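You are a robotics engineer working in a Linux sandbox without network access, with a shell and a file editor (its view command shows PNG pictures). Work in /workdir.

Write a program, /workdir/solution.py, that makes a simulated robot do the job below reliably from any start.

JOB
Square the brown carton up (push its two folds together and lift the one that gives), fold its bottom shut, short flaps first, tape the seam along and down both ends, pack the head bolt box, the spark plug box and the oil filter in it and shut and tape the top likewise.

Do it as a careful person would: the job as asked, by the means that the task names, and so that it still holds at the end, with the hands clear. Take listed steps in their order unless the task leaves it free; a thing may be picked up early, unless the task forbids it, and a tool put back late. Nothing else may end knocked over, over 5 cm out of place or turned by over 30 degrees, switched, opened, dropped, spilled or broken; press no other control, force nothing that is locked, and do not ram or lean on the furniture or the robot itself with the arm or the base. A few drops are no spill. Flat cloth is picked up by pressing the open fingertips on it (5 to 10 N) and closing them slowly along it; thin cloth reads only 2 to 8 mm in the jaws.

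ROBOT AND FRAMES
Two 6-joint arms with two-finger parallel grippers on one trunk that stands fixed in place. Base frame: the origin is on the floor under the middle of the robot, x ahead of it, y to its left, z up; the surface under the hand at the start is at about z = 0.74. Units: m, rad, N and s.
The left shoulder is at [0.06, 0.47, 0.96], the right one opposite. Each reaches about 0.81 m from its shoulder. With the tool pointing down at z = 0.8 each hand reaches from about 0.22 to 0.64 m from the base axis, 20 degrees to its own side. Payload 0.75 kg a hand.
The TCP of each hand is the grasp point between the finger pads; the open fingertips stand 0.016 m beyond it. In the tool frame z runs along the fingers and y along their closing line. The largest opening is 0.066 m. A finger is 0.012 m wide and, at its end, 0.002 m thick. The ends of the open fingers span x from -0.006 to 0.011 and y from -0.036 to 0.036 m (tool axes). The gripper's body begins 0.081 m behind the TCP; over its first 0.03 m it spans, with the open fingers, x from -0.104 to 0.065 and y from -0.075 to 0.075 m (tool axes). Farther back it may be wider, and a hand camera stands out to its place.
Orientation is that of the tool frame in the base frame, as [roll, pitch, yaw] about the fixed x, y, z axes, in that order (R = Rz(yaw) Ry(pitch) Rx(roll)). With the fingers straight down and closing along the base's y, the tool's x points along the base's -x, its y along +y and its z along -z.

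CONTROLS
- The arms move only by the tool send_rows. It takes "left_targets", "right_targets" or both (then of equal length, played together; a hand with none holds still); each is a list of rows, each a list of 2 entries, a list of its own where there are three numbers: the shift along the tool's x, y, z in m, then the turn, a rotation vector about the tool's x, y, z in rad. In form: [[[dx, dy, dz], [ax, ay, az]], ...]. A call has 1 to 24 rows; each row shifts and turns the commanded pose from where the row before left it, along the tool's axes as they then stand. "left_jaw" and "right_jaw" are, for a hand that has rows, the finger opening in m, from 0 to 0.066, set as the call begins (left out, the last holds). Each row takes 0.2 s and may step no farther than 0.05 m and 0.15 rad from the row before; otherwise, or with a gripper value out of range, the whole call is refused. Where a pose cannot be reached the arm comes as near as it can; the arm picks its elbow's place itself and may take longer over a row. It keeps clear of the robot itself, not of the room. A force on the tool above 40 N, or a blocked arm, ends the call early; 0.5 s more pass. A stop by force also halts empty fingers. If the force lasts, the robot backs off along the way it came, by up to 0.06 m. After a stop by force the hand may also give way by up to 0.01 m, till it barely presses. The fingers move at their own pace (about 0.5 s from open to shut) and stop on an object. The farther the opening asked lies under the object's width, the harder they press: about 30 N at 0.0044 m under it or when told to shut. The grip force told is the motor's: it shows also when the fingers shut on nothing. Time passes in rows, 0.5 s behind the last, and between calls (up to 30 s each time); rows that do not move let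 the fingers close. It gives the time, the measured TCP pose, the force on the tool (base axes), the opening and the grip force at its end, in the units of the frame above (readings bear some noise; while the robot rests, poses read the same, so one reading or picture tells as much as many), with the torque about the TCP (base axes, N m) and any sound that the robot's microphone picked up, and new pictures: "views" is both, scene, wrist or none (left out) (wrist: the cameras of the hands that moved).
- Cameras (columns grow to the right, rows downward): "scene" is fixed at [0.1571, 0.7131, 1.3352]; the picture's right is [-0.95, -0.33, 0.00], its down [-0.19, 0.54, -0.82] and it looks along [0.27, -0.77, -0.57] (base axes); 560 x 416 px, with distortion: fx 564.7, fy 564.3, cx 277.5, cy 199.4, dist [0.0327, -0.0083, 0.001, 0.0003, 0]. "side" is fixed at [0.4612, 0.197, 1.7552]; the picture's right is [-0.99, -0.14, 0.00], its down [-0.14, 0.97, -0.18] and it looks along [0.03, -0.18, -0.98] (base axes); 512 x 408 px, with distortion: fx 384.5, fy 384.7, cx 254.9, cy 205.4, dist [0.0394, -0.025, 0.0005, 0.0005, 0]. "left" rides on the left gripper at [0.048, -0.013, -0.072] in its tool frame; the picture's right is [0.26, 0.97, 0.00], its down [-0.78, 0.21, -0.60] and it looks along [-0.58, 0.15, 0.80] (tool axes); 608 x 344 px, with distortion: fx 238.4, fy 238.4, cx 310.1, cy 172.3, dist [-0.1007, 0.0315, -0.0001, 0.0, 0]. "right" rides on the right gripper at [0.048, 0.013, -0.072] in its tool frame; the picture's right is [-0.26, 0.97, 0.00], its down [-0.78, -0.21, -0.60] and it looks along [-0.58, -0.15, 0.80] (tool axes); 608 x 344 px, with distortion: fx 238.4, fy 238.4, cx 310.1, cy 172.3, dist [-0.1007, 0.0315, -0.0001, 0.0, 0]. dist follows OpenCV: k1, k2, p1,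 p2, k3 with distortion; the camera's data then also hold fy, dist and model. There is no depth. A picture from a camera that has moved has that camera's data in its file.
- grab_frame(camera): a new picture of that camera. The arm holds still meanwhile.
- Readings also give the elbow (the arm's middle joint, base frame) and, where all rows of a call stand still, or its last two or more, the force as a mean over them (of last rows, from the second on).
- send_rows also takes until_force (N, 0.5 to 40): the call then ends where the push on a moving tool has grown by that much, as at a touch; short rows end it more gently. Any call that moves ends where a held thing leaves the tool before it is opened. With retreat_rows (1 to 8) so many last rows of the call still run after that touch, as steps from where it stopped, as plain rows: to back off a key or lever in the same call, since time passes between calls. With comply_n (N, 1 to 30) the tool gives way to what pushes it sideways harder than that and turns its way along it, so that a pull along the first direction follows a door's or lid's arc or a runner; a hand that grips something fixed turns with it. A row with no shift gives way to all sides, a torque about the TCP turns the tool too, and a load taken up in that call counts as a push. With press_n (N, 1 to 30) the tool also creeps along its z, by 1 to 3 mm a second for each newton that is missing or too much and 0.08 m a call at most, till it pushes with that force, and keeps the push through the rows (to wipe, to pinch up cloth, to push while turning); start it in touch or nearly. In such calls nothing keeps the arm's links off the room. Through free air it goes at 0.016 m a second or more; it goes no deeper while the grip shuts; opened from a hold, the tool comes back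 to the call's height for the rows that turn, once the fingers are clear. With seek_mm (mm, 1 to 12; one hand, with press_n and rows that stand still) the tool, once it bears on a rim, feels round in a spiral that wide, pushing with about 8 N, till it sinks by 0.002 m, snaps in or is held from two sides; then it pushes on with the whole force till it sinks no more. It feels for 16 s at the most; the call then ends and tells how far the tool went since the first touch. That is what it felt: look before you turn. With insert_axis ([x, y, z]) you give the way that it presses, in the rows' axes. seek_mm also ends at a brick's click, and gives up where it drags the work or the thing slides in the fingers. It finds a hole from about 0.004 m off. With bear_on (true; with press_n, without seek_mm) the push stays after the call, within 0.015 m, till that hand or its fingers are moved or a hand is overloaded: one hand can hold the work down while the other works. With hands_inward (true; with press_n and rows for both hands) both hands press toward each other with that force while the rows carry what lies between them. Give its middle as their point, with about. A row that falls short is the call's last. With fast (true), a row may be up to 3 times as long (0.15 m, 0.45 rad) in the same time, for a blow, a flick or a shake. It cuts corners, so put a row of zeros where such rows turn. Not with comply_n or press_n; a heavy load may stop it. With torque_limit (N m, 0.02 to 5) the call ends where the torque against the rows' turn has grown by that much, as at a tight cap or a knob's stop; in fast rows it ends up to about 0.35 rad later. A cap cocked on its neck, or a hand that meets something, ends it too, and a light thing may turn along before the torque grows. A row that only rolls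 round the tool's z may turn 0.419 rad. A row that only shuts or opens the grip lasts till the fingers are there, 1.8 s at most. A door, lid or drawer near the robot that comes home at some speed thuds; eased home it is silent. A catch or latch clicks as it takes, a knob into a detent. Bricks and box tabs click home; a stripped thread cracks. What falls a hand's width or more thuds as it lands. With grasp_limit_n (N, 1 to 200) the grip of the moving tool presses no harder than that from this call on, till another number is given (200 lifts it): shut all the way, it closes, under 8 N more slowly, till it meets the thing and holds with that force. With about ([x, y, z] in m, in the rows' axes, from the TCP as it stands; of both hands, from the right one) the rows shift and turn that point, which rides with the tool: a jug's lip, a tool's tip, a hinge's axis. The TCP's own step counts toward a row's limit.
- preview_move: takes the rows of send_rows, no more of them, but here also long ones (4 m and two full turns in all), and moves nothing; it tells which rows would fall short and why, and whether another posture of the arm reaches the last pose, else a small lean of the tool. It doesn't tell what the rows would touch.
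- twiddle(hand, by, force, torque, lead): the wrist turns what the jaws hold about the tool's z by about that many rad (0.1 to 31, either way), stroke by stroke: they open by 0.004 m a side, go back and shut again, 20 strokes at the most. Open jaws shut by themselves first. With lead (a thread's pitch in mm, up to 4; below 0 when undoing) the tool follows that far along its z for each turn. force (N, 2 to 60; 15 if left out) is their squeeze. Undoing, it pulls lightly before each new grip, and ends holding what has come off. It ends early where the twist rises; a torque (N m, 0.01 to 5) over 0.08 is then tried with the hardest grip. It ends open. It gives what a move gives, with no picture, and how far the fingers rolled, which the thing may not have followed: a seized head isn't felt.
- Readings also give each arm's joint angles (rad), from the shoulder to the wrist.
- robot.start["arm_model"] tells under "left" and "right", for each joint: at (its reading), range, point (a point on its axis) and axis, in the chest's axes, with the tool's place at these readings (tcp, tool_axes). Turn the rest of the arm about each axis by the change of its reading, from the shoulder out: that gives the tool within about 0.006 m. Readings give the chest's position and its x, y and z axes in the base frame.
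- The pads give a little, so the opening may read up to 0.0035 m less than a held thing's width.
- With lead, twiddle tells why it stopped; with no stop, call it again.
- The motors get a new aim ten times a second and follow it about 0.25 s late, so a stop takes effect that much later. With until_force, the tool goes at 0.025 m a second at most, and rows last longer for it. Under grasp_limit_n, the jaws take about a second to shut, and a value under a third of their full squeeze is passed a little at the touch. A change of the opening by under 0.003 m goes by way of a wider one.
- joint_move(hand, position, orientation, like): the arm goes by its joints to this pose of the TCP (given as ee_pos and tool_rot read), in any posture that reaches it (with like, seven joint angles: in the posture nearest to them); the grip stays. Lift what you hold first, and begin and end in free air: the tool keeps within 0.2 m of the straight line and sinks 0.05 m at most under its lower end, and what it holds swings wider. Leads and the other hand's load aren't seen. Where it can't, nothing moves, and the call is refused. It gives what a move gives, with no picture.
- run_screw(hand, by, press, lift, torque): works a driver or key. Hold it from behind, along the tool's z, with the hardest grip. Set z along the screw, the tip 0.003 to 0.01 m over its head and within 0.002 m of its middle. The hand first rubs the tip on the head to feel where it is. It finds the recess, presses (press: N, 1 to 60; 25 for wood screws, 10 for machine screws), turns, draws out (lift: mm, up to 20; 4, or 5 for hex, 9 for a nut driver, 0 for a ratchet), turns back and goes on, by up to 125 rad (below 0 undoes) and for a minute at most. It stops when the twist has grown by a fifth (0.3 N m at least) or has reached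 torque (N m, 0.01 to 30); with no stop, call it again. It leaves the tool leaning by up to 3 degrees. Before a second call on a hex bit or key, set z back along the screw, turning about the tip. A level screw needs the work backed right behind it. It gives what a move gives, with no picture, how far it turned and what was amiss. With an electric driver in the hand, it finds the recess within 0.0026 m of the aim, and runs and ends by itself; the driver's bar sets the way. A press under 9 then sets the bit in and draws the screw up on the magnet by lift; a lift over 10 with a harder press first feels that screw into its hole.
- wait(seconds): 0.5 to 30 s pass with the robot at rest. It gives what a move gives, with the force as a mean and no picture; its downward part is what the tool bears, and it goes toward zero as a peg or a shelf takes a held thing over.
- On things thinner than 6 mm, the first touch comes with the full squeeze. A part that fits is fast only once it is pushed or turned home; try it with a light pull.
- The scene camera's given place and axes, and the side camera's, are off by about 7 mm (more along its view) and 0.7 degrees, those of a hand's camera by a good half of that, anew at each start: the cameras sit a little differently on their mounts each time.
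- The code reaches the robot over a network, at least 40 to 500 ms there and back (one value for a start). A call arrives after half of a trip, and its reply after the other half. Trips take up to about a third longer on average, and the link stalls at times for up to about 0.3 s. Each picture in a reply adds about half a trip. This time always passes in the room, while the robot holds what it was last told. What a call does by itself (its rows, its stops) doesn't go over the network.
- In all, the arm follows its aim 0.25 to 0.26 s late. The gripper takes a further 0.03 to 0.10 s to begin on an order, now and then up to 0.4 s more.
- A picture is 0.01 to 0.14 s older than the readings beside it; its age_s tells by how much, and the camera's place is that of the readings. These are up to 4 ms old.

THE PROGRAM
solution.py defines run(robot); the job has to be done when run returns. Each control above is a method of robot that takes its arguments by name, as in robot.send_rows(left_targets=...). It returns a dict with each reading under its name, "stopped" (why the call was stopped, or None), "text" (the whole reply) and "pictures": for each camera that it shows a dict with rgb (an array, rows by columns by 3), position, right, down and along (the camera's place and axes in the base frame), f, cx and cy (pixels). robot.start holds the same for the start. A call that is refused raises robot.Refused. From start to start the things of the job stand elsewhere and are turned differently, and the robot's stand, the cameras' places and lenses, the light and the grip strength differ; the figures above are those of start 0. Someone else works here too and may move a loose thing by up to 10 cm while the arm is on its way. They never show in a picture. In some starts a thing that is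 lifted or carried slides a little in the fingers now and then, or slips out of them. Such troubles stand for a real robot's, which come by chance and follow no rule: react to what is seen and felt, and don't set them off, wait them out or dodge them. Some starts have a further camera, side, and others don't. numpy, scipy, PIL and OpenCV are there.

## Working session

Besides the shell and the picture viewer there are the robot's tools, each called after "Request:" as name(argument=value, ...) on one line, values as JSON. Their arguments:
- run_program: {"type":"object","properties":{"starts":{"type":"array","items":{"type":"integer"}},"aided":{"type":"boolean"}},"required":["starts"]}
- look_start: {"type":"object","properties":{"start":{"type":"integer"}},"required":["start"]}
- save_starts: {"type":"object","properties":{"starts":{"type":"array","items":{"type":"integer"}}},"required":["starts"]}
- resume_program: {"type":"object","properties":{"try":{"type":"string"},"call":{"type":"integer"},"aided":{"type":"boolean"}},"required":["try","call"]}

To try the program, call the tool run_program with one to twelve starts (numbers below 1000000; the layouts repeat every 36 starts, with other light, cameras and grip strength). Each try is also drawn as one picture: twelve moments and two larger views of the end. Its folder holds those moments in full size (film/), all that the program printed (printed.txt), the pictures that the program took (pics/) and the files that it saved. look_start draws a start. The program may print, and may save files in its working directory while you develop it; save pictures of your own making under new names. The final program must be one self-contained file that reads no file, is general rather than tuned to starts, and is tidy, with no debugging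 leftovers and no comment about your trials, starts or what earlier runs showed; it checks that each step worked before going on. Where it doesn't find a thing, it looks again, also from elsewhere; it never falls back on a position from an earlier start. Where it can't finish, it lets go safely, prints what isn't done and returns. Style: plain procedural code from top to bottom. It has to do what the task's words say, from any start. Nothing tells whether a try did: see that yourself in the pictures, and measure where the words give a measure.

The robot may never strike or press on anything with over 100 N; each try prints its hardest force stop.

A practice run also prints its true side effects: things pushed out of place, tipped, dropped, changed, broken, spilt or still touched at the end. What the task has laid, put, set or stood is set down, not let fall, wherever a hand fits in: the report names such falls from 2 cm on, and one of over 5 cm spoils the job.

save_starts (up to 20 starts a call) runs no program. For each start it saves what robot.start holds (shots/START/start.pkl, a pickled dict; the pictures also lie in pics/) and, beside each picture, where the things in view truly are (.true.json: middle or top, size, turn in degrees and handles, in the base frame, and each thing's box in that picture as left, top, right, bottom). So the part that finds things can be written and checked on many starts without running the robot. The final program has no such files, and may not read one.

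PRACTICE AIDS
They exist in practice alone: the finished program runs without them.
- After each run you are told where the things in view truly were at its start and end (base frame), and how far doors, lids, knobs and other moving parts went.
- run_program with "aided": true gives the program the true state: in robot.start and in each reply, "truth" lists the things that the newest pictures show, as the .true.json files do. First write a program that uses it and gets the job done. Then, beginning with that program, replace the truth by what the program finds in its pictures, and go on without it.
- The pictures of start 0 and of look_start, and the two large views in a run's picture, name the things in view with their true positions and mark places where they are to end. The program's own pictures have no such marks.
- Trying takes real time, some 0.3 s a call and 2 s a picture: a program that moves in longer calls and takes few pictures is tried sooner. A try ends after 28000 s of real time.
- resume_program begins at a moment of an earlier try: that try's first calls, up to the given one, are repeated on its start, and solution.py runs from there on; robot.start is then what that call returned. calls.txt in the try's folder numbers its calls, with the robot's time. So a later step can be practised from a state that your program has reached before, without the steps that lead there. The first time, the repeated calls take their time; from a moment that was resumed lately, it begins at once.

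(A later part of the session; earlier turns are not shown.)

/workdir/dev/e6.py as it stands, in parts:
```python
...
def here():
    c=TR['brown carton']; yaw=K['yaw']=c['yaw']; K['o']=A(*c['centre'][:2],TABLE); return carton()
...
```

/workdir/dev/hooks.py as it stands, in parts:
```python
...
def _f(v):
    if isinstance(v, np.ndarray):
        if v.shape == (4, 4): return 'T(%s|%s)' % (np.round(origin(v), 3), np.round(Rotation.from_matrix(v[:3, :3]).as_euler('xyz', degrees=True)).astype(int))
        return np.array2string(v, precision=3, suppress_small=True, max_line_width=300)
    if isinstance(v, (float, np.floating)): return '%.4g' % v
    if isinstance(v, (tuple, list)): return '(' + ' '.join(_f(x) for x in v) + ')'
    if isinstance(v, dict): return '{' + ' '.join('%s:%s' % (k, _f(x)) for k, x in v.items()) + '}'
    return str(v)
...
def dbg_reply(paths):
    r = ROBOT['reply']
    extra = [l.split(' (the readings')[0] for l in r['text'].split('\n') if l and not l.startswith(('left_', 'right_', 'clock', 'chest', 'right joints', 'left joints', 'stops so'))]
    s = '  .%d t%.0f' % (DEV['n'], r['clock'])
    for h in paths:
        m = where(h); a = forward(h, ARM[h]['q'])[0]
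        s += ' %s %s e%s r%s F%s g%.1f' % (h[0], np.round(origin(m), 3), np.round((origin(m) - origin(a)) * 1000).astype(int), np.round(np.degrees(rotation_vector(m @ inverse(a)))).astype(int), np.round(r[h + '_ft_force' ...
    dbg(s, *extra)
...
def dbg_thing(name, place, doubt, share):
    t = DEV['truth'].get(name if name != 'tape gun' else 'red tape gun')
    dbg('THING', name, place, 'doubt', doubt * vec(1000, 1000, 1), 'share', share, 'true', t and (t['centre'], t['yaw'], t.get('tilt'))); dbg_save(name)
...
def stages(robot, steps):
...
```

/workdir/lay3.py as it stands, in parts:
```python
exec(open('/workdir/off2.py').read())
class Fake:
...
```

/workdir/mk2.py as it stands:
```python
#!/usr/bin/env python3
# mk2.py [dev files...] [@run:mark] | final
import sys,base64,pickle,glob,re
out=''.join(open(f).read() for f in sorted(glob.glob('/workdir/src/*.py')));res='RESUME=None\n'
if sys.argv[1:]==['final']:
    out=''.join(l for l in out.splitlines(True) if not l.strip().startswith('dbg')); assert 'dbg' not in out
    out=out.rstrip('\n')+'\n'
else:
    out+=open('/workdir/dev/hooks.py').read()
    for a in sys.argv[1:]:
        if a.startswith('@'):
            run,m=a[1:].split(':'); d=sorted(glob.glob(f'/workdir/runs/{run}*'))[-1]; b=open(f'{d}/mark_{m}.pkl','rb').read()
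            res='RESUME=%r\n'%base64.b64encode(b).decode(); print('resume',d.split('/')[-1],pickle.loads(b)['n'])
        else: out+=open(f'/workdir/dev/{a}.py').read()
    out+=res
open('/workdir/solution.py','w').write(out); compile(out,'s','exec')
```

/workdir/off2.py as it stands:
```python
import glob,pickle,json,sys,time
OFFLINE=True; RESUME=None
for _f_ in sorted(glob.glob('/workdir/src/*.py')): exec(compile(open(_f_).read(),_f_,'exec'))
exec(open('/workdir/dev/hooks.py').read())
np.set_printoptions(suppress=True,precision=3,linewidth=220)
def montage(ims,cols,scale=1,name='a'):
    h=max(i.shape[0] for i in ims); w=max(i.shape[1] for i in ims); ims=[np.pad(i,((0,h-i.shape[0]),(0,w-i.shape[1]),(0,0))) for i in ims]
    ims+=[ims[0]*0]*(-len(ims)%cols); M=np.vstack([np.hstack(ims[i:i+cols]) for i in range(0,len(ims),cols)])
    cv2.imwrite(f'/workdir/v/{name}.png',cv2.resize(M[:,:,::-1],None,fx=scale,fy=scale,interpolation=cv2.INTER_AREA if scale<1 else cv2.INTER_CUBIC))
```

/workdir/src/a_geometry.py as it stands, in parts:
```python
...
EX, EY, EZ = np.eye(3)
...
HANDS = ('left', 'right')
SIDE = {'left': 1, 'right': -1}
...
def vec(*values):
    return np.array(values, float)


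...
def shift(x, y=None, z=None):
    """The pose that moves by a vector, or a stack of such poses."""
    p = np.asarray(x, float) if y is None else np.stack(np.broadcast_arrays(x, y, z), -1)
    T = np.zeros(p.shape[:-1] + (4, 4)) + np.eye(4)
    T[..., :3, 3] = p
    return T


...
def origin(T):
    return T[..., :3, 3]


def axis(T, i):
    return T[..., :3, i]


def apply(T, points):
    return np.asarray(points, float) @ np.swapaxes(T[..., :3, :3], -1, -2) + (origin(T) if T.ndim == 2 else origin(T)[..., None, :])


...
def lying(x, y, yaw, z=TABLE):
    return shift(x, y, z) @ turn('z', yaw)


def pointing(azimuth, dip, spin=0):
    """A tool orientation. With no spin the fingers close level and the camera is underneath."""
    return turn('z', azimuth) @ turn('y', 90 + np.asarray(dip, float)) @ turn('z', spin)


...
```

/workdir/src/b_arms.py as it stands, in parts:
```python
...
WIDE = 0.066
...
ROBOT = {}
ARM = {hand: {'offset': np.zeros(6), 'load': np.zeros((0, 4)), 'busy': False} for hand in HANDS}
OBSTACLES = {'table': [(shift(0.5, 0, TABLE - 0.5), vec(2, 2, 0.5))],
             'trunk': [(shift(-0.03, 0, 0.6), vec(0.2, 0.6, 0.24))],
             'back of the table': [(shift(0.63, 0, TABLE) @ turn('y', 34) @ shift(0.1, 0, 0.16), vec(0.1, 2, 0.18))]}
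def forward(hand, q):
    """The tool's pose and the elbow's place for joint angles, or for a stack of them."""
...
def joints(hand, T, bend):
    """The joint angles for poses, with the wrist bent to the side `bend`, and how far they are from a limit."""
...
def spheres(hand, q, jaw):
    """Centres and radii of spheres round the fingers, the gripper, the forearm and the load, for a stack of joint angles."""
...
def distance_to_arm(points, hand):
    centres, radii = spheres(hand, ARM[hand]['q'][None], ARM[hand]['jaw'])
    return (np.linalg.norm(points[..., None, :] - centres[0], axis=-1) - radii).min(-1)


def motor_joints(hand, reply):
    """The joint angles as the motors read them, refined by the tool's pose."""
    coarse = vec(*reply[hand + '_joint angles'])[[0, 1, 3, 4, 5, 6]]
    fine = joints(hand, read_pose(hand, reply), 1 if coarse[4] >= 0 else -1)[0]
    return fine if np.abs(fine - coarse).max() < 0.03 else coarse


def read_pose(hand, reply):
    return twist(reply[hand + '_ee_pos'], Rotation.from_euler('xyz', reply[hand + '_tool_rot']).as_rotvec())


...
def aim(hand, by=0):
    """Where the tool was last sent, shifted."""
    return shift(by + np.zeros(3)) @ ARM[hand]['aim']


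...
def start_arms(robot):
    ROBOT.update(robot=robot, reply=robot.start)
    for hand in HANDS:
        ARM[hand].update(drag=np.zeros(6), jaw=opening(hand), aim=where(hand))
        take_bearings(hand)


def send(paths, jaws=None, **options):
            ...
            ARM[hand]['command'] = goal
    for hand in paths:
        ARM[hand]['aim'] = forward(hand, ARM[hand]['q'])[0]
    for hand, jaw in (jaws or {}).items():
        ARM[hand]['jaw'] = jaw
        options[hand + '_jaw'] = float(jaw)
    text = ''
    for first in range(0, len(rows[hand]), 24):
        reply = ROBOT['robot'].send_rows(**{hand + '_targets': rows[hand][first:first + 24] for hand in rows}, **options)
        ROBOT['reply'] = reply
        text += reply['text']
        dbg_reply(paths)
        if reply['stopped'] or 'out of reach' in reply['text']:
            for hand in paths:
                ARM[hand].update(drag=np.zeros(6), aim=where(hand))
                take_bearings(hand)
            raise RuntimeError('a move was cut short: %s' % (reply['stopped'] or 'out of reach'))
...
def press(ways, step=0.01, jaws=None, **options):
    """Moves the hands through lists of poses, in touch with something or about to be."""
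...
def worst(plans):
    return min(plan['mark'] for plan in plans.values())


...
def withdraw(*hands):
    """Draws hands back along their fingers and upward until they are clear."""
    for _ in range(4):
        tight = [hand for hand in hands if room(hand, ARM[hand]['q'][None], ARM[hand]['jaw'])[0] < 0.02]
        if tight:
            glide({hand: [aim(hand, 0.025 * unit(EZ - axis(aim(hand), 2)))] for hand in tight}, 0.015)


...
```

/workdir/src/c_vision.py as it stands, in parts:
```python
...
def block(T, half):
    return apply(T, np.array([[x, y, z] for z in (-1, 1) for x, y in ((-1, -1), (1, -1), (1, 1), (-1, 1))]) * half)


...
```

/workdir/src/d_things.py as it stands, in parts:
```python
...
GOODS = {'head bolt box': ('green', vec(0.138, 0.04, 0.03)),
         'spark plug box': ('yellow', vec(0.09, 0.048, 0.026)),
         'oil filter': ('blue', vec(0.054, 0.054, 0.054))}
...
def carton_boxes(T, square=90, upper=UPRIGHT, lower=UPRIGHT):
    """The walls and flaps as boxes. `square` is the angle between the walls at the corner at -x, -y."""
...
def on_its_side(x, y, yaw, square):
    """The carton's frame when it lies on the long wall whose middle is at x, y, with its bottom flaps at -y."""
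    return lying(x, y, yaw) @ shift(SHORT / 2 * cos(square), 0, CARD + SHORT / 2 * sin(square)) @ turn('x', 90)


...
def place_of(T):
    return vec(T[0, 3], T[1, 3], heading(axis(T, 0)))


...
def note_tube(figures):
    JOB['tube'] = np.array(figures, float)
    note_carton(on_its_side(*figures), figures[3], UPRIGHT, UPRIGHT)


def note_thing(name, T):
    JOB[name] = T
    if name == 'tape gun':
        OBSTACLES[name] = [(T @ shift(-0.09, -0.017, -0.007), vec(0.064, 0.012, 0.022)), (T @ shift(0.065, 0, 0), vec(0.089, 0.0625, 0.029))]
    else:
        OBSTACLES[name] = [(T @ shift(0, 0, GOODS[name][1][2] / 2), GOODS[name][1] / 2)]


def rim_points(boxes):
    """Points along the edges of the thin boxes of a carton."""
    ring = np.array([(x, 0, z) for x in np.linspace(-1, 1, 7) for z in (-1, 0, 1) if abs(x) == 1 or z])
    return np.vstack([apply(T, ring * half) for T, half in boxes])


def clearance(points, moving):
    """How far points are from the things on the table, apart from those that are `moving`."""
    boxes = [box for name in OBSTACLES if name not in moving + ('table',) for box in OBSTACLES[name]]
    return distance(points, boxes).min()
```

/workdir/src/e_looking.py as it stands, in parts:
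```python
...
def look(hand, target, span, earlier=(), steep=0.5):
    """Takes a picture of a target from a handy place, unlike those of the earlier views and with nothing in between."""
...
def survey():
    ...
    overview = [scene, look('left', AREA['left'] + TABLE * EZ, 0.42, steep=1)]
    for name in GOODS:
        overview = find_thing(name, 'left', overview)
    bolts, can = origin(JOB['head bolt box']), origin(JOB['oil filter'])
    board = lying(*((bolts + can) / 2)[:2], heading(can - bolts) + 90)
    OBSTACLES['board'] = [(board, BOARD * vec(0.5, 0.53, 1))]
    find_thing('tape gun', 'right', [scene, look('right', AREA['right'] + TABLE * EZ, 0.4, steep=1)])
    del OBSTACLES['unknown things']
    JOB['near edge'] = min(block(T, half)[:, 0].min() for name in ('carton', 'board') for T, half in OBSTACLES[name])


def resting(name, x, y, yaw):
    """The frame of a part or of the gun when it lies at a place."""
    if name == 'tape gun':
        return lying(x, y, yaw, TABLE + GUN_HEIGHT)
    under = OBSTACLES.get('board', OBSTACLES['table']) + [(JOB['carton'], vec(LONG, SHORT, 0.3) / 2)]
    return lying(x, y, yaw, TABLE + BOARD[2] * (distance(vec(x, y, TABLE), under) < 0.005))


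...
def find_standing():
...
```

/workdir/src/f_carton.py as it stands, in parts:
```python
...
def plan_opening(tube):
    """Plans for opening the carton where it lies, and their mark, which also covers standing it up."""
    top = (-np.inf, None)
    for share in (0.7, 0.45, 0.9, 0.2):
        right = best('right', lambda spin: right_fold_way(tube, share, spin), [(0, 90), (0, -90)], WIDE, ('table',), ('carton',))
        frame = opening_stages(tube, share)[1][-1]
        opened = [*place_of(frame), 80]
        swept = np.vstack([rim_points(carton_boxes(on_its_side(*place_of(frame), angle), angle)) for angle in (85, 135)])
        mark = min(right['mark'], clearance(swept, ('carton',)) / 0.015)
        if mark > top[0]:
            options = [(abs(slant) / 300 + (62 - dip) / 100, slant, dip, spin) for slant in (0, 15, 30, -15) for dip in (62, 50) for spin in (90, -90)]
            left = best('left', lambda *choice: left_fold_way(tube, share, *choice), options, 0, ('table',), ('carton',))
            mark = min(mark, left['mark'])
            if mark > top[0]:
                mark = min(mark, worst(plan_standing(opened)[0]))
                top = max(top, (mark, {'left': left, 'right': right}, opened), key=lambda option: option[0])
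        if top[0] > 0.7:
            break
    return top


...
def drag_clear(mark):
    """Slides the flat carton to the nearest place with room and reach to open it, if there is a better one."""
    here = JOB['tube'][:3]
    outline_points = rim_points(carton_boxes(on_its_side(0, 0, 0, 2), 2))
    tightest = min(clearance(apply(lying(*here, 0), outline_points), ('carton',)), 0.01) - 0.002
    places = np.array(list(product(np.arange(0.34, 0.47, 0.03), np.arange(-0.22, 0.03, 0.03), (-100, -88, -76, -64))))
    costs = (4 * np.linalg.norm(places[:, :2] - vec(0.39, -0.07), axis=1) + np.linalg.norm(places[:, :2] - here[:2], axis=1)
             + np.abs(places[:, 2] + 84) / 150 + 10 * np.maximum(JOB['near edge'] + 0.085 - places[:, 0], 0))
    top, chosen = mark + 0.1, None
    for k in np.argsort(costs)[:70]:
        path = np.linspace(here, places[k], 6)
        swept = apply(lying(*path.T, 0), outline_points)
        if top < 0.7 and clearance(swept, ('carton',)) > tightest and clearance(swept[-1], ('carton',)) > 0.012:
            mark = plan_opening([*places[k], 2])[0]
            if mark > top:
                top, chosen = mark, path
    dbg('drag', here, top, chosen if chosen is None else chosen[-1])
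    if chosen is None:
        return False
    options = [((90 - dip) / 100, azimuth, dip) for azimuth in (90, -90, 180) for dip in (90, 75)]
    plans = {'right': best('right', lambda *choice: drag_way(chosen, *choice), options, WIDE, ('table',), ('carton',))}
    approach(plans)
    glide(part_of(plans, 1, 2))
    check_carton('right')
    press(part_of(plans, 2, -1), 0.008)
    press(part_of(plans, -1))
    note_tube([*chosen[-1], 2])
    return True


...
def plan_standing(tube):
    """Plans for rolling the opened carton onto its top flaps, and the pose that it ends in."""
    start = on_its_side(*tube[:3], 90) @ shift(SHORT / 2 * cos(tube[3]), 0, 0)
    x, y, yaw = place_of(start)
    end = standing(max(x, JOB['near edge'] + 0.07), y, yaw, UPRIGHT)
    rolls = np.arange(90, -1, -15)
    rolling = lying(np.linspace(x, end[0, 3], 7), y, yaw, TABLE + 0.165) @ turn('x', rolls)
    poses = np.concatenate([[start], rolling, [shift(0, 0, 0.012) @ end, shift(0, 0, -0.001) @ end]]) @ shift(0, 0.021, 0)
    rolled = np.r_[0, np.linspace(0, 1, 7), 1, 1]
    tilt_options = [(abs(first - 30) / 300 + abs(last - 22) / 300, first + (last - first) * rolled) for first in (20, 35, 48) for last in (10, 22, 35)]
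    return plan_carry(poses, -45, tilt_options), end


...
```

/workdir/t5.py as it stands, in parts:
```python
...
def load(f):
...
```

```bash
cd /workdir && cat > fake.py <<'E'
exec(open('/workdir/off2.py').read())
LAY=pickle.load(open('/workdir/layouts.pkl','rb'))
VERB=[False]; NOTE=[]
def dbg(*a):
    if a and a[0]=='approach': NOTE.append('/'.join('%.1f'%m for m,_ in a[1].values()))
    if a and a[0]=='drag': NOTE.append('drag>%s'%(None if a[3] is None else '%.2f,%.2f,%d'%tuple(a[3])))
    if VERB[0]: print(*[_f(x) for x in a])
def dbg_reply(paths):
    c,r=spheres('left',ARM['left']['q'][None],ARM['left']['jaw']); d=(distance_to_arm(c,'right')-r).min()
    if d<0.005: NOTE.append('ARMS%d'%(d*1000))
def dbg_truth(*a,**k): pass
def command_for(hand,q,drag): return forward(hand,q)[0]
class FakeRobot:
    def __init__(s):
        s.q={h:joints(h,shift(0.33,0.42*SIDE[h],1.06)@pointing(0,80),1)[0] for h in HANDS}; s.jaw={h:WIDE for h in HANDS}; s.t=0; s.n=0; s.start=s.reply()
    def reply(s):
        r=dict(stopped=None,text='heard: rip snap',clock=s.t); s.n+=1
        for h in HANDS:
            T=forward(h,s.q[h])[0]; r.update({h+'_joint angles':np.insert(s.q[h],2,0),h+'_ee_pos':origin(T),h+'_tool_rot':Rotation.from_matrix(T[:3,:3]).as_euler('xyz'),h+'_finger_gap':s.jaw[h],h+'_ft_force':np.zeros(3)})
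        return r
    def send_rows(s,**k):
        for h in HANDS:
            if h+'_targets' in k: s.q[h]=ARM[h]['q'].copy(); n=len(k[h+'_targets'])
            if h+'_jaw' in k: s.jaw[h]=k[h+'_jaw']
        s.t+=0.2*n+0.8; return s.reply()
    def joint_move(s,**k): s.t+=2; return s.reply()
    def wait(s,seconds): s.t+=seconds; return s.reply()
def feel(directions,farthest,**k):
    press({h:[aim(h,0.006*d)] for h,d in directions.items()}); return {h:aim(h) for h in directions}
def lag(hand): return 0.005*axis(aim(hand),2)*vec(1,1,0)/max(np.linalg.norm(axis(aim(hand),2)[:2]),0.1)
def settle(*h): pass
def take(name): ROBOT['robot'].t+=2; return dict(name=name,q=ARM[name]['q'] if name in HANDS else None,mount=shift(0.048,0,-0.072))
def eye(view): return forward(view['name'],view['q'])[0]@view['mount']
def find_carton(shape_of,guesses,spread):
    views=[]
    for hand in HANDS:
        if not ARM[hand]['busy']: views.append(look(hand,origin(JOB['carton'])+0.02*EZ,0.33,views,steep=0.15))
    return np.array(guesses[0],float)
def check_carton(*c): pass
def find_thing(name,hand,views=()):
    return [look(hand,origin(JOB[name]),0.27)]
BASE=dict(OBSTACLES)
def setup(s):
    L=LAY[s]; JOB.clear(); JOB['done']=[]; OBSTACLES.clear(); OBSTACLES.update(BASE); NOTE.clear()
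    for h in HANDS: ARM[h].update(load=np.zeros((0,4)),busy=False)
    start_arms(FakeRobot()); note_tube([*L['carton'],2])
    b=lying(*L['spark plug box']); OBSTACLES['board']=[(b@shift(0,0,0),BOARD*vec(0.5,0.53,1))]
    for n in list(GOODS)+['tape gun']: note_thing(n,resting(n,*L[n]))
    JOB['near edge']=min(block(T, half)[:, 0].min() for name in ('carton', 'board') for T, half in OBSTACLES[name])
def trial(steps,starts=range(36)):
    for s in starts:
        setup(s); t=time.time()
        try:
            for f in steps: NOTE.append('|'); f()
        except RuntimeError as e: NOTE.append('FAIL %s'%e); VERB[0] and traceback.print_exc()
        print('%2d'%s,' '.join(NOTE),'  sim %d cpu %.0f'%(ROBOT['robot'].t,time.time()-t),flush=True)
E
cat > f1.py <<'E'
exec(open('/workdir/fake.py').read())
def show(): NOTE.append('%.2f,%.2f,%d'%tuple(place_of(JOB['carton'])))
trial([square_up,stand_up,show])
E
time python3 f1.py
```

```text
 0 | 0.8/0.8 | 0.6/1.0 | 0.43,-0.09,-100   sim 91 cpu 1
 1 | drag>0.40,-0.07,-100 1.0 0.8/1.0 | 0.7/1.0 | 0.39,-0.14,-100   sim 115 cpu 2
 2 | drag>0.40,-0.07,-100 1.0 0.8/1.0 | 0.7/1.0 | 0.39,-0.14,-100   sim 108 cpu 1
 3 | 0.7/1.0 | 0.8/1.0 | 0.39,-0.23,-86   sim 88 cpu 0
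 4 | drag>0.40,-0.10,-88 1.0 0.8/1.0 | 0.8/1.0 | 0.40,-0.21,-88   sim 110 cpu 1
 5 | drag>0.46,-0.10,-88 1.0 0.8/1.0 | 0.7/1.0 | 0.46,-0.14,-88   sim 109 cpu 1
 6 | drag>0.37,-0.10,-100 1.0 0.6/0.7 | 0.9/1.0 | 0.36,-0.14,-100   sim 110 cpu 3
 7 | drag>0.40,-0.07,-100 1.0 0.8/1.0 | 0.7/1.0 | 0.39,-0.14,-100   sim 112 cpu 1
 8 | 0.7/1.0 | 0.7/1.0 | 0.32,-0.25,-95   sim 86 cpu 0
 9 | drag>0.43,-0.07,-88 1.0 0.8/1.0 | 0.7/1.0 | 0.43,-0.18,-88   sim 108 cpu 1
10 | drag>0.34,-0.10,-88 1.0 0.7/1.0 | 1.0/1.0 | 0.34,-0.21,-88   sim 107 cpu 5
11 | drag>0.37,-0.13,-76 1.0 0.7/1.0 | 0.9/0.7 | 0.40,-0.24,-76   sim 114 cpu 6
12 | drag>0.37,-0.16,-76 1.0 0.6/1.0 | 0.8/0.6 | 0.40,-0.27,-76   sim 99 cpu 3
13 | drag>0.40,-0.07,-88 1.0 0.8/0.8 | 0.9/1.0 | 0.40,-0.18,-88   sim 108 cpu 1
14 | drag>0.40,-0.07,-88 1.0 0.8/1.0 | 0.9/1.0 | 0.41,-0.18,-88   sim 110 cpu 3
15 | drag>0.37,-0.13,-88 1.0 0.7/1.0 | 0.8/1.0 | 0.37,-0.24,-88   sim 111 cpu 1
16 | drag>0.40,-0.07,-88 1.0 0.8/0.8 | 0.9/1.0 | 0.40,-0.18,-88   sim 109 cpu 1
17 | drag>0.37,-0.13,-88 1.0 0.7/1.0 | 0.8/1.0 | 0.37,-0.24,-88   sim 110 cpu 2
18 | drag>0.40,-0.07,-88 1.0 0.8/1.0 | 0.9/0.9 | 0.40,-0.18,-88   sim 109 cpu 1
19 | drag>0.40,-0.07,-100 1.0 0.8/1.0 | 0.7/1.0 | 0.39,-0.14,-100   sim 112 cpu 1
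20 | drag>0.40,-0.07,-88 1.0 0.8/1.0 | 0.9/1.0 | 0.40,-0.18,-88   sim 109 cpu 1
21 | drag>0.40,-0.16,-100 1.0 drag>None -0.5/1.0 FAIL it is out of reach or hemmed in   sim 21 cpu 2
22 | drag>0.40,-0.07,-88 1.0 0.8/0.9 | 0.9/1.0 | 0.40,-0.18,-88   sim 109 cpu 1
23 | drag>None 0.3/-0.2 | -0.0/0.7 | 0.45,-0.27,-84   sim 101 cpu 1
24 | drag>0.40,-0.07,-100 1.0 0.8/1.0 | 0.7/1.0 | 0.39,-0.14,-100   sim 112 cpu 1
25 | drag>0.40,-0.13,-88 1.0 0.8/1.0 | 0.8/1.0 | 0.40,-0.20,-88   sim 108 cpu 1
26 | drag>0.40,-0.07,-88 1.0 0.8/1.0 | 0.9/1.0 | 0.40,-0.18,-88   sim 109 cpu 1
27 | drag>0.37,-0.10,-88 1.0 0.8/1.0 | 1.0/1.0 | 0.37,-0.21,-88   sim 110 cpu 1
28 | drag>0.40,-0.16,-88 1.0 0.8/1.0 | 0.8/1.0 | 0.40,-0.20,-88   sim 108 cpu 1
29 | drag>0.37,-0.01,-100 1.0 0.8/0.9 | 1.0/1.0 | 0.35,-0.12,-100   sim 113 cpu 1
30 | drag>0.40,-0.07,-88 1.0 0.8/1.0 | 0.9/1.0 | 0.40,-0.18,-88   sim 109 cpu 1
31 | drag>0.43,-0.07,-88 1.0 0.8/1.0 | 0.9/1.0 | 0.43,-0.14,-88   sim 109 cpu 2
32 | drag>0.40,-0.07,-100 1.0 drag>None 0.3/1.0 | 0.5/1.0 | 0.38,-0.18,-100   sim 112 cpu 5
33 | drag>0.43,-0.07,-88 1.0 0.8/1.0 | 0.7/1.0 | 0.43,-0.18,-88   sim 108 cpu 1
34 | drag>0.40,-0.10,-88 1.0 0.8/1.0 | 0.8/1.0 | 0.40,-0.21,-88   sim 111 cpu 1
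35 | drag>0.37,-0.16,-76 1.0 0.6/1.0 | 0.8/0.6 | 0.40,-0.27,-76   sim 98 cpu 3
real	0m59.621s
user	0m59.475s
sys	0m0.324s
```

```bash
cd /workdir && cat > f2.py <<'E'
exec(open('/workdir/fake.py').read())
import matplotlib
E
cat > plot.py <<'E'
def top(extra=[],k=450):
    im=np.full((int(0.62*k),int(1.15*k),3),255,np.uint8); P=lambda p:np.stack([(0.45-p[:,1])*k,(0.77-p[:,0])*k],1).astype(np.int32)
    for n,B in list(OBSTACLES.items())+[('x',extra)]:
        if n not in ('table','trunk','back of the table'):
            for T,h in B: cv2.polylines(im,[cv2.convexHull(P(block(T,h)))],True,{'carton':(160,100,0),'x':(255,0,0)}.get(n,(0,0,0)),1)
    im[int((0.77-JOB['near edge'])*k),::3]=0; im[int(0.14*k),::6]=0
    return im
E
cat > f2.py <<'E'
exec(open('/workdir/fake.py').read()); exec(open('plot.py').read()); ims=[]
for s in (21,23,32,12):
    setup(s); ims.append(top()); print(s,JOB['near edge'])
    if s==21:
      for p in [(0.36,-0.16,-100),(0.36,-0.16,-88),(0.36,-0.19,-88),(0.34,-0.16,-100),(0.36,-0.16,-112),(0.38,-0.17,-100)]:
        m,pl,o=plan_opening([*p,2]); print(p,round(m,2),{h:(round(v['mark'],2),v['choice']) for h,v in pl.items()},np.round(o,2),round(worst(plan_standing(o)[0]),2),round(clearance(rim_points(carton_boxes(on_its_side(*p,2),2)),('carton',)),3))
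montage(ims,2)
E
python3 f2.py
```

```text
21 0.30444201320934733
(0.36, -0.16, -100) -0.1 {'left': (np.float64(-0.1), [30, 62, 90]), 'right': (1, [90])} [   0.35   -0.22 -100.     80.  ] 0.06 0.021
(0.36, -0.16, -88) 0.38 {'left': (np.float64(0.38), [15, 62, 90]), 'right': (1, [90])} [  0.36  -0.26 -88.    80.  ] 0.5 0.011
(0.36, -0.19, -88) 0.38 {'left': (np.float64(0.38), [0, 62, 90]), 'right': (1, [90])} [  0.36  -0.22 -88.    80.  ] 0.81 0.021
(0.34, -0.16, -100) 0.32 {'left': (np.float64(0.32), [15, 62, -90]), 'right': (1, [90])} [   0.34   -0.19 -100.     80.  ] 0.41 0.001
(0.36, -0.16, -112) -0.99 {'left': (np.float64(-0.3), [30, 62, 90]), 'right': (np.float64(0.64), [90])} [   0.35   -0.19 -112.     80.  ] -0.99 -0.023
(0.38, -0.17, -100) -0.13 {'left': (np.float64(-0.13), [30, 62, 90]), 'right': (1, [90])} [   0.37   -0.23 -100.     80.  ] -0.07 0.039
23 0.2867697110492355
32 0.2324360138394766
12 0.2636534251387041
```

View /workdir/v/a.png

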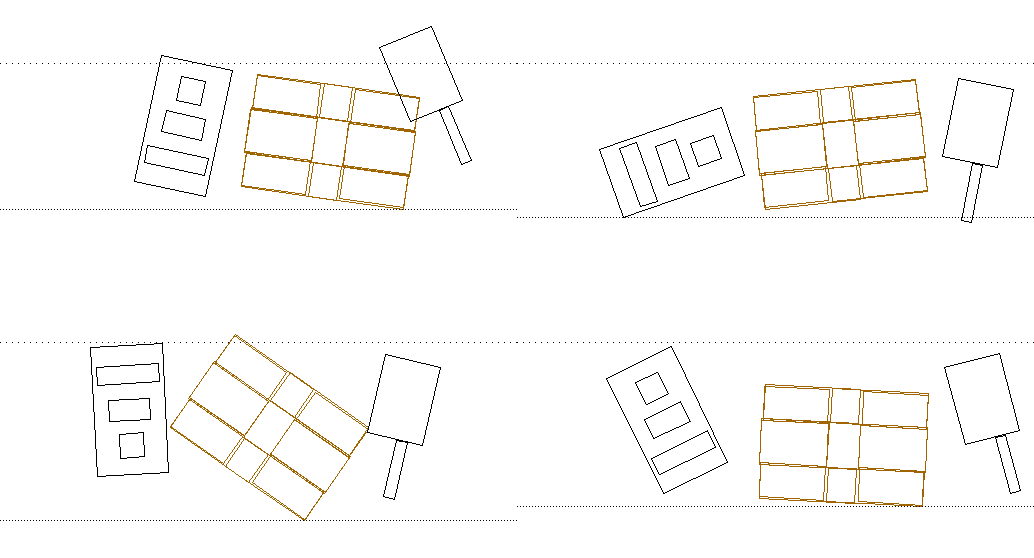

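```bash
cd /workdir && python3 - <<'E'
import pickle,numpy as np
L=pickle.load(open('layouts.pkl','rb'))
for s,g in {21:(0.448,-0.57,1),9:(0.577,-0.464,2),31:(0.535,-0.484,-20),20:(0.475,-0.482,22)}.items(): L[s]['tape gun']=np.array(g)
pickle.dump(L,open('layouts.pkl','wb'))
s=open('src/f_carton.py').read()
a=s.index('    places = np.array(list(product(np.arange(0.34'); b=s.index("    dbg('drag'")
s=s[:a]+'''    places = np.array(list(product(np.arange(JOB['near edge'] + 0.045, 0.48, 0.02), np.arange(-0.26, 0.03, 0.02), range(-102, -60, 8))))
    costs = (4 * np.linalg.norm(places[:, :2] - vec(0.38, -0.07), axis=1) + np.linalg.norm(places[:, :2] - here[:2], axis=1)
             + np.abs(places[:, 2] + 86) / 150 + 4 * np.maximum(JOB['near edge'] + 0.09 - places[:, 0], 0))
    top, chosen, tried = mark + 0.1, None, 0
    for place in places[np.argsort(costs)]:
        if top > 0.7 - tried / 200 or tried > 80:
            break
        path = np.linspace(here, place, 6)
        swept = apply(lying(*path.T, 0), outline_points)
        if clearance(swept[-1], ('carton',)) > 0.012 and clearance(swept, ('carton',)) > tightest:
            mark, tried = plan_opening([*place, 2])[0], tried + 1
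            if mark > top:
                top, chosen = mark, path
'''+s[b:]
s=s.replace("JOB['near edge'] + 0.07), y","JOB['near edge'] + 0.06), y")
s=s.replace("for dip in (62, 50) for spin","for dip in (64, 54, 42) for spin").replace("(62 - dip) / 100","(64 - dip) / 100")
open('src/f_carton.py','w').write(s)
E
python3 f1.py | cut -c1-130
cat > dev/r1.py <<'E'
def run(robot): stages(robot,[('survey',survey),('square',square_up),('stand',stand_up),('seen',lambda:(withdraw(*HANDS),find_standing()))])
E
./mk2.py r1
```

```text
 0 | 0.8/0.8 | 0.6/1.0 | 0.43,-0.09,-100   sim 91 cpu 1
 1 | drag>0.39,-0.06,-94 1.0 0.8/1.0 | 0.9/1.0 | 0.38,-0.17,-94   sim 108 cpu 1
 2 | drag>0.38,-0.08,-94 1.0 0.7/1.0 | 1.0/0.9 | 0.37,-0.15,-94   sim 112 cpu 2
 3 | 0.7/1.0 | 0.8/1.0 | 0.39,-0.23,-86   sim 88 cpu 0
 4 | drag>0.39,-0.08,-86 1.0 0.8/1.0 | 1.0/1.0 | 0.39,-0.19,-86   sim 110 cpu 1
 5 | drag>0.47,-0.10,-86 1.0 0.8/1.0 | 0.7/0.9 | 0.47,-0.14,-86   sim 109 cpu 1
 6 | drag>0.38,-0.10,-94 1.0 0.7/0.8 | 0.9/1.0 | 0.38,-0.17,-94   sim 109 cpu 2
 7 | drag>0.40,-0.08,-94 1.0 0.8/1.0 | 0.7/1.0 | 0.39,-0.19,-94   sim 109 cpu 1
 8 | 0.7/1.0 | 0.7/1.0 | 0.32,-0.25,-95   sim 86 cpu 0
 9 | drag>0.42,-0.08,-86 1.0 0.8/1.0 | 0.8/1.0 | 0.43,-0.19,-86   sim 108 cpu 1
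10 | drag>0.36,-0.10,-86 1.0 0.7/1.0 | 1.0/1.0 | 0.37,-0.21,-86   sim 111 cpu 3
11 | drag>0.40,-0.12,-78 1.0 0.7/1.0 | 1.0/1.0 | 0.42,-0.19,-78   sim 108 cpu 3
12 | drag>0.35,-0.16,-86 1.0 0.6/1.0 | 0.7/1.0 | 0.36,-0.27,-86   sim 107 cpu 7
13 | drag>0.37,-0.08,-86 1.0 0.8/0.8 | 1.0/1.0 | 0.38,-0.19,-86   sim 109 cpu 1
14 | drag>0.42,-0.08,-86 1.0 0.8/0.9 | 0.8/1.0 | 0.43,-0.19,-86   sim 108 cpu 1
15 | drag>0.38,-0.12,-86 1.0 0.8/1.0 | 0.8/1.0 | 0.39,-0.23,-86   sim 111 cpu 1
16 | drag>0.38,-0.08,-86 1.0 0.8/1.0 | 1.0/1.0 | 0.39,-0.19,-86   sim 110 cpu 1
17 | drag>0.40,-0.14,-86 1.0 0.8/1.0 | 0.8/1.0 | 0.40,-0.21,-86   sim 108 cpu 1
18 | drag>0.39,-0.08,-86 1.0 0.8/1.0 | 1.0/1.0 | 0.40,-0.19,-86   sim 109 cpu 1
19 | drag>0.38,-0.06,-94 1.0 0.8/1.0 | 1.0/1.0 | 0.37,-0.17,-94   sim 108 cpu 1
20 | drag>0.38,-0.08,-86 1.0 0.8/1.0 | 1.0/1.0 | 0.39,-0.19,-86   sim 109 cpu 1
21 | drag>0.37,-0.18,-78 1.0 drag>None 0.6/0.5 | 0.8/0.7 | 0.38,-0.25,-78   sim 111 cpu 18
22 | drag>0.38,-0.06,-86 1.0 0.8/1.0 | 1.0/1.0 | 0.39,-0.17,-86   sim 107 cpu 1
23 | drag>0.35,-0.18,-86 1.0 0.7/1.0 | 0.8/1.0 | 0.36,-0.25,-86   sim 109 cpu 7
24 | drag>0.38,-0.06,-94 1.0 0.8/1.0 | 1.0/1.0 | 0.37,-0.17,-94   sim 108 cpu 1
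25 | drag>0.41,-0.12,-86 1.0 0.8/1.0 | 0.9/1.0 | 0.41,-0.19,-86   sim 111 cpu 1
26 | drag>0.39,-0.08,-86 1.0 0.8/0.8 | 1.0/1.0 | 0.40,-0.19,-86   sim 109 cpu 1
27 | drag>0.40,-0.08,-94 1.0 0.8/1.0 | 0.7/1.0 | 0.39,-0.19,-94   sim 108 cpu 1
28 | drag>0.38,-0.16,-86 1.0 0.7/1.0 | 0.8/1.0 | 0.39,-0.23,-86   sim 108 cpu 1
29 | drag>0.35,-0.04,-86 1.0 0.8/0.8 | 1.0/1.0 | 0.35,-0.15,-86   sim 107 cpu 1
30 | drag>0.38,-0.08,-86 1.0 0.8/1.0 | 1.0/1.0 | 0.39,-0.19,-86   sim 109 cpu 1
31 | drag>0.37,-0.08,-86 1.0 0.8/1.0 | 1.0/1.0 | 0.38,-0.19,-86   sim 112 cpu 1
32 | drag>0.36,-0.08,-86 1.0 0.5/1.0 | 1.0/1.0 | 0.37,-0.19,-86   sim 111 cpu 6
33 | drag>0.42,-0.08,-86 1.0 0.8/1.0 | 0.8/1.0 | 0.42,-0.19,-86   sim 108 cpu 1
34 | drag>0.37,-0.08,-86 1.0 0.8/1.0 | 1.0/1.0 | 0.38,-0.19,-86   sim 107 cpu 1
35 | drag>0.35,-0.14,-86 1.0 0.7/1.0 | 0.9/1.0 | 0.35,-0.25,-86   sim 111 cpu 6
```

Request:
run_program(starts=[21,0,34], aided=true)

```text
start 21: the program ran to its end; ended at 157 s after 65 calls; force stops 1, the hardest at 41 N; side effects: parts carton back is still touched; picture: runs/056_start21/film.png
truly, at the start (base frame, m): brown carton middle [0.465, -0.21, 0.742], turned -98.0 degrees; head bolt box middle [0.413, 0.058, 0.763], turned 78.0 degrees; brown carton inside top [0.421, -0.204, 0.818], turned -98.0 degrees; spark plug box middle [0.491, 0.042, 0.761], turned 78.0 degrees; oil filter middle [0.568, 0.026, 0.775], turned 78.0 degrees; order board middle [0.496, 0.041, 0.749], turned 78.0 degrees; brown carton left bottom flap middle [0.385, -0.164, 0.748], turned to 0.0 degrees (shut 90.0, open 0.0); brown carton front bottom flap middle [0.377, -0.198, 0.742], turned to 0.0 degrees (shut 90.0, open 0.0); brown carton back bottom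 flap middle [0.357, -0.347, 0.751], turned to 0.0 degrees (shut 90.0, open 0.0); brown carton left wall middle [0.47, -0.175, 0.748], turned to 2.0 degrees (shut 90.0, open 0.0); brown carton back wall middle [0.445, -0.358, 0.751], turned to 178.0 degrees (shut 90.0, open 0.0); brown carton right bottom flap middle [0.356, -0.382, 0.744], turned to -0.0 degrees (shut 90.0, open 0.0); brown carton right wall middle [0.44, -0.393, 0.744], turned to 2.0 degrees (shut 90.0, open 0.0); brown carton left top flap middle [0.554, -0.186, 0.748], turned to 0.0 degrees (shut 90.0, open 0.0); brown carton front top flap middle [0.553, -0.222, 0.742], turned to 0.0 degrees (shut 90.0, open 0.0); brown carton back top flap middle [0.533, -0.37, 0.751], turned to 0.0 degrees (shut 90.0, open 0.0)
truly, at the end (base frame, m): brown carton middle [0.469, -0.209, 0.742], turned -98.0 degrees; head bolt box middle [0.413, 0.058, 0.763], turned 78.0 degrees; brown carton inside top [0.425, -0.202, 0.818], turned -98.0 degrees; spark plug box middle [0.491, 0.042, 0.761], turned 78.0 degrees; oil filter middle [0.568, 0.026, 0.775], turned 78.0 degrees; brown carton back wall middle [0.448, -0.357, 0.751], turned to 178.0 degrees (shut 90.0, open 0.0); brown carton left wall middle [0.474, -0.174, 0.748], turned to 2.0 degrees (shut 90.0, open 0.0); brown carton right wall middle [0.443, -0.392, 0.744], turned to 2.0 degrees (shut 90.0, open 0.0); brown carton back bottom flap middle [0.36, -0.344, 0.751], turned to 0.0 degrees (shut 90.0, open 0.0); brown carton back top flap middle [0.536, -0.37, 0.751], turned to 0.0 degrees (shut 90.0, open 0.0); brown carton front bottom flap middle [0.381, -0.196, 0.742], turned to 0.1 degrees (shut 90.0, open 0.0); brown carton front top flap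 middle [0.557, -0.221, 0.742], turned to 0.1 degrees (shut 90.0, open 0.0); brown carton left bottom flap middle [0.39, -0.162, 0.748], turned to 0.0 degrees (shut 90.0, open 0.0); brown carton right bottom flap middle [0.359, -0.38, 0.744], turned to 0.0 degrees (shut 90.0, open 0.0); brown carton left top flap middle [0.558, -0.186, 0.748], turned to 0.0 degrees (shut 90.0, open 0.0); brown carton right top flap middle [0.527, -0.404, 0.744], turned to -0.0 degrees (shut 90.0, open 0.0)
truly, parts that move: brown carton left bottom flap turns from 90 (shut) to 0 (open) degrees: 0 at the start, 0 to 0 on the way, 0 at the end; brown carton front bottom flap turns from 90 (shut) to 0 (open) degrees: 0 at the start, 0 to 0.1 on the way, 0.1 at the end; brown carton back bottom flap turns from 90 (shut) to 0 (open) degrees: 0 at the start, 0 to 0 on the way, 0 at the end; brown carton left wall turns from 90 (shut) to 0 (open) degrees: 2 at the start, 2 to 2 on the way, 2 at the end; brown carton back wall turns from 90 (shut) to 0 (open) degrees: 178 at the start, 178 to 178 on the way, 178 at the end; brown carton right bottom flap turns from 90 (shut) to 0 (open) degrees: -0 at the start, -0 to -0 on the way, 0 at the end; brown carton right wall turns from 90 (shut) to 0 (open) degrees: 2 at the start, 2 to 2 on the way, 2 at the end; brown carton left top flap turns from 90 (shut) to 0 (open) degrees: 0 at the start, 0 to 0 on the way, 0 at the end
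308, in send
    raise RuntimeError('a move was cut short: %s' % (reply['stopped'] or 'out of reach'))
RuntimeError: a move was cut short: stopped in row 6 (right hand): the force on the tool passed its limit at 41 N (the readings are from after the stop); the commanded pose is now the measured one

start 0: the program ran to its end; ended at 134 s after 66 calls; force stops 1, the hardest at 40 N; side effects: none; picture: runs/056_start0/film.png
truly, at the start (base frame, m): brown carton middle [0.434, -0.055, 0.742], turned -100.0 degrees; head bolt box middle [0.543, 0.262, 0.763], turned -105.0 degrees; brown carton inside top [0.39, -0.047, 0.818], turned -100.0 degrees; spark plug box middle [0.465, 0.282, 0.761], turned -105.0 degrees; oil filter middle [0.389, 0.302, 0.775], turned -105.0 degrees; order board middle [0.46, 0.283, 0.749], turned -105.0 degrees; brown carton back bottom flap middle [0.321, -0.187, 0.751], turned to 0.0 degrees (shut 90.0, open 0.0); brown carton front bottom flap middle [0.346, -0.039, 0.742], turned to 0.0 degrees (shut 90.0, open 0.0); brown carton left bottom flap middle [0.356, -0.005, 0.748], turned to 0.0 degrees (shut 90.0, open 0.0); brown carton back wall middle [0.408, -0.202, 0.751], turned to 178.0 degrees (shut 90.0, open 0.0); brown carton left wall middle [0.44, -0.02, 0.748], turned to 2.0 degrees (shut 90.0, open 0.0); brown carton back top flap middle [0.496, -0.217, 0.751], turned to 0.0 degrees (shut 90.0, open 0.0); brown carton left top flap middle [0.524, -0.035, 0.748], turned to 0.0 degrees (shut 90.0, open 0.0); brown carton front top flap middle [0.521, -0.07, 0.742], turned to 0.0 degrees (shut 90.0, open 0.0)
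truly, at the end (base frame, m): brown carton middle [0.453, -0.035, 0.778], turned -99.0 degrees; head bolt box middle [0.543, 0.262, 0.763], turned -105.0 degrees; brown carton inside top [0.413, -0.004, 0.85], turned -99.0 degrees; spark plug box middle [0.465, 0.282, 0.761], turned -105.0 degrees; oil filter middle [0.389, 0.302, 0.775], turned -105.0 degrees; brown carton right wall middle [0.425, -0.207, 0.84], turned to 2.0 degrees (shut 90.0, open 0.0); brown carton left wall middle [0.459, 0.0, 0.773], turned to 2.0 degrees (shut 90.0, open 0.0); brown carton back wall middle [0.43, -0.172, 0.835], turned to 178.0 degrees (shut 90.0, open 0.0); brown carton right top flap middle [0.508, -0.221, 0.84], turned to -0.0 degrees (shut 90.0, open 0.0); brown carton right bottom flap middle [0.341, -0.193, 0.839], turned to -0.0 degrees (shut 90.0, open 0.0); brown carton left top flap middle [0.543, -0.014, 0.773], turned to 0.0 degrees (shut 90.0, open 0.0); brown carton left bottom flap middle [0.375, 0.013, 0.772], turned to 0.0 degrees (shut 90.0, open 0.0); brown carton back top flap middle [0.518, -0.187, 0.835], turned to 0.0 degrees (shut 90.0, open 0.0); brown carton back bottom flap middle [0.343, -0.158, 0.834], turned to 0.0 degrees (shut 90.0, open 0.0); brown carton front top flap middle [0.541, -0.05, 0.778], turned to 0.0 degrees (shut 90.0, open 0.0); brown carton front bottom flap middle [0.366, -0.021, 0.777], turned to 0.0 degrees (shut 90.0, open 0.0)
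truly, parts that move: brown carton back bottom flap turns from 90 (shut) to 0 (open) degrees: 0 at the start, 0 to 0 on the way, 0 at the end; brown carton front bottom flap turns from 90 (shut) to 0 (open) degrees: 0 at the start, 0 to 0 on the way, 0 at the end; brown carton left bottom flap turns from 90 (shut) to 0 (open) degrees: 0 at the start, 0 to 0 on the way, 0 at the end; brown carton back wall turns from 90 (shut) to 0 (open) degrees: 178 at the start, 178 to 178 on the way, 178 at the end; brown carton left wall turns from 90 (shut) to 0 (open) degrees: 2 at the start, 2 to 2 on the way, 2 at the end; brown carton back top flap turns from 90 (shut) to 0 (open) degrees: 0 at the start, 0 to 0 on the way, 0 at the end; brown carton left top flap turns from 90 (shut) to 0 (open) degrees: 0 at the start, 0 to 0 on the way, 0 at the end; brown carton front top flap turns from 90 (shut) to 0 (open) degrees: 0 at the start, 0 to 0 on the way, 0 at the end
08, in send
    raise RuntimeError('a move was cut short: %s' % (reply['stopped'] or 'out of reach'))
RuntimeError: a move was cut short: stopped in row 14 (right hand): the force on the tool passed its limit at 40 N (the readings are from after the stop); the commanded pose is now the measured one

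start 34: the program ran to its end; ended at 0 s after 1 calls; force stops 0; side effects: none; picture: runs/056_start34/film.png
truly, at the start (base frame, m): brown carton middle [0.404, -0.112, 0.742], turned -119.0 degrees; head bolt box middle [0.36, 0.18, 0.763], turned 158.0 degrees; brown carton inside top [0.365, -0.09, 0.818], turned -119.0 degrees; spark plug box middle [0.389, 0.254, 0.761], turned 158.0 degrees; oil filter middle [0.418, 0.328, 0.775], turned 159.0 degrees; brown carton front bottom flap middle [0.326, -0.069, 0.742], turned to 0.0 degrees (shut 90.0, open 0.0); brown carton left bottom flap middle [0.346, -0.04, 0.748], turned to 0.0 degrees (shut 90.0, open 0.0); brown carton left wall middle [0.421, -0.081, 0.748], turned to 2.0 degrees (shut 90.0, open 0.0); brown carton back bottom flap middle [0.254, -0.201, 0.751], turned to 0.0 degrees (shut 90.0, open 0.0); brown carton back wall middle [0.332, -0.243, 0.751], turned to 178.0 degrees (shut 90.0, open 0.0); brown carton left top flap middle [0.495, -0.122, 0.748], turned to 0.0 degrees (shut 90.0, open 0.0); order board middle [0.391, 0.259, 0.749], turned 159.0 degrees; brown carton front top flap middle [0.482, -0.154, 0.742], turned to 0.0 degrees (shut 90.0, open 0.0); brown carton back top flap middle [0.41, -0.286, 0.751], turned to 0.0 degrees (shut 90.0, open 0.0); leaflet middle [0.694, -0.026, 0.873], turned -105.0 degrees
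truly, at the end (base frame, m): brown carton middle [0.404, -0.112, 0.742], turned -119.0 degrees; head bolt box middle [0.36, 0.18, 0.763], turned 158.0 degrees; brown carton inside top [0.365, -0.09, 0.818], turned -119.0 degrees; spark plug box middle [0.389, 0.254, 0.761], turned 158.0 degrees; oil filter middle [0.418, 0.328, 0.775], turned 159.0 degrees; brown carton front bottom flap middle [0.326, -0.069, 0.742], turned to 0.0 degrees (shut 90.0, open 0.0); brown carton left bottom flap middle [0.346, -0.04, 0.748], turned to 0.0 degrees (shut 90.0, open 0.0); brown carton left wall middle [0.421, -0.081, 0.748], turned to 2.0 degrees (shut 90.0, open 0.0); brown carton back bottom flap middle [0.254, -0.201, 0.751], turned to 0.0 degrees (shut 90.0, open 0.0); brown carton back wall middle [0.332, -0.243, 0.751], turned to 178.0 degrees (shut 90.0, open 0.0); brown carton left top flap middle [0.495, -0.122, 0.748], turned to 0.0 degrees (shut 90.0, open 0.0); order board middle [0.391, 0.259, 0.749], turned 159.0 degrees; brown carton front top flap middle [0.482, -0.154, 0.742], turned to 0.0 degrees (shut 90.0, open 0.0); brown carton back top flap middle [0.41, -0.286, 0.751], turned to 0.0 degrees (shut 90.0, open 0.0); leaflet middle [0.694, -0.026, 0.873], turned -105.0 degrees
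truly, parts that move: brown carton front bottom flap turns from 90 (shut) to 0 (open) degrees: 0 at the start, 0 to 0 on the way, 0 at the end; brown carton left bottom flap turns from 90 (shut) to 0 (open) degrees: 0 at the start, 0 to 0 on the way, 0 at the end; brown carton left wall turns from 90 (shut) to 0 (open) degrees: 2 at the start, 2 to 2 on the way, 2 at the end; brown carton back bottom flap turns from 90 (shut) to 0 (open) degrees: 0 at the start, 0 to 0 on the way, 0 at the end; brown carton back wall turns from 90 (shut) to 0 (open) degrees: 178 at the start, 178 to 178 on the way, 178 at the end; brown carton left top flap turns from 90 (shut) to 0 (open) degrees: 0 at the start, 0 to 0 on the way, 0 at the end; brown carton front top flap turns from 90 (shut) to 0 (open) degrees: 0 at the start, 0 to 0 on the way, 0 at the end; brown carton back top flap turns from 90 (shut) to 0 (open) degrees: 0 at the start, 0 to 0 on the way, 0 at the end
] += 1; r = v(*a, **kw)
                       ~^^^^^^^^^^
           ~~~~~~~~~~~~^^
Refused: 0.0661 is not a number from 0 to 0.066
```

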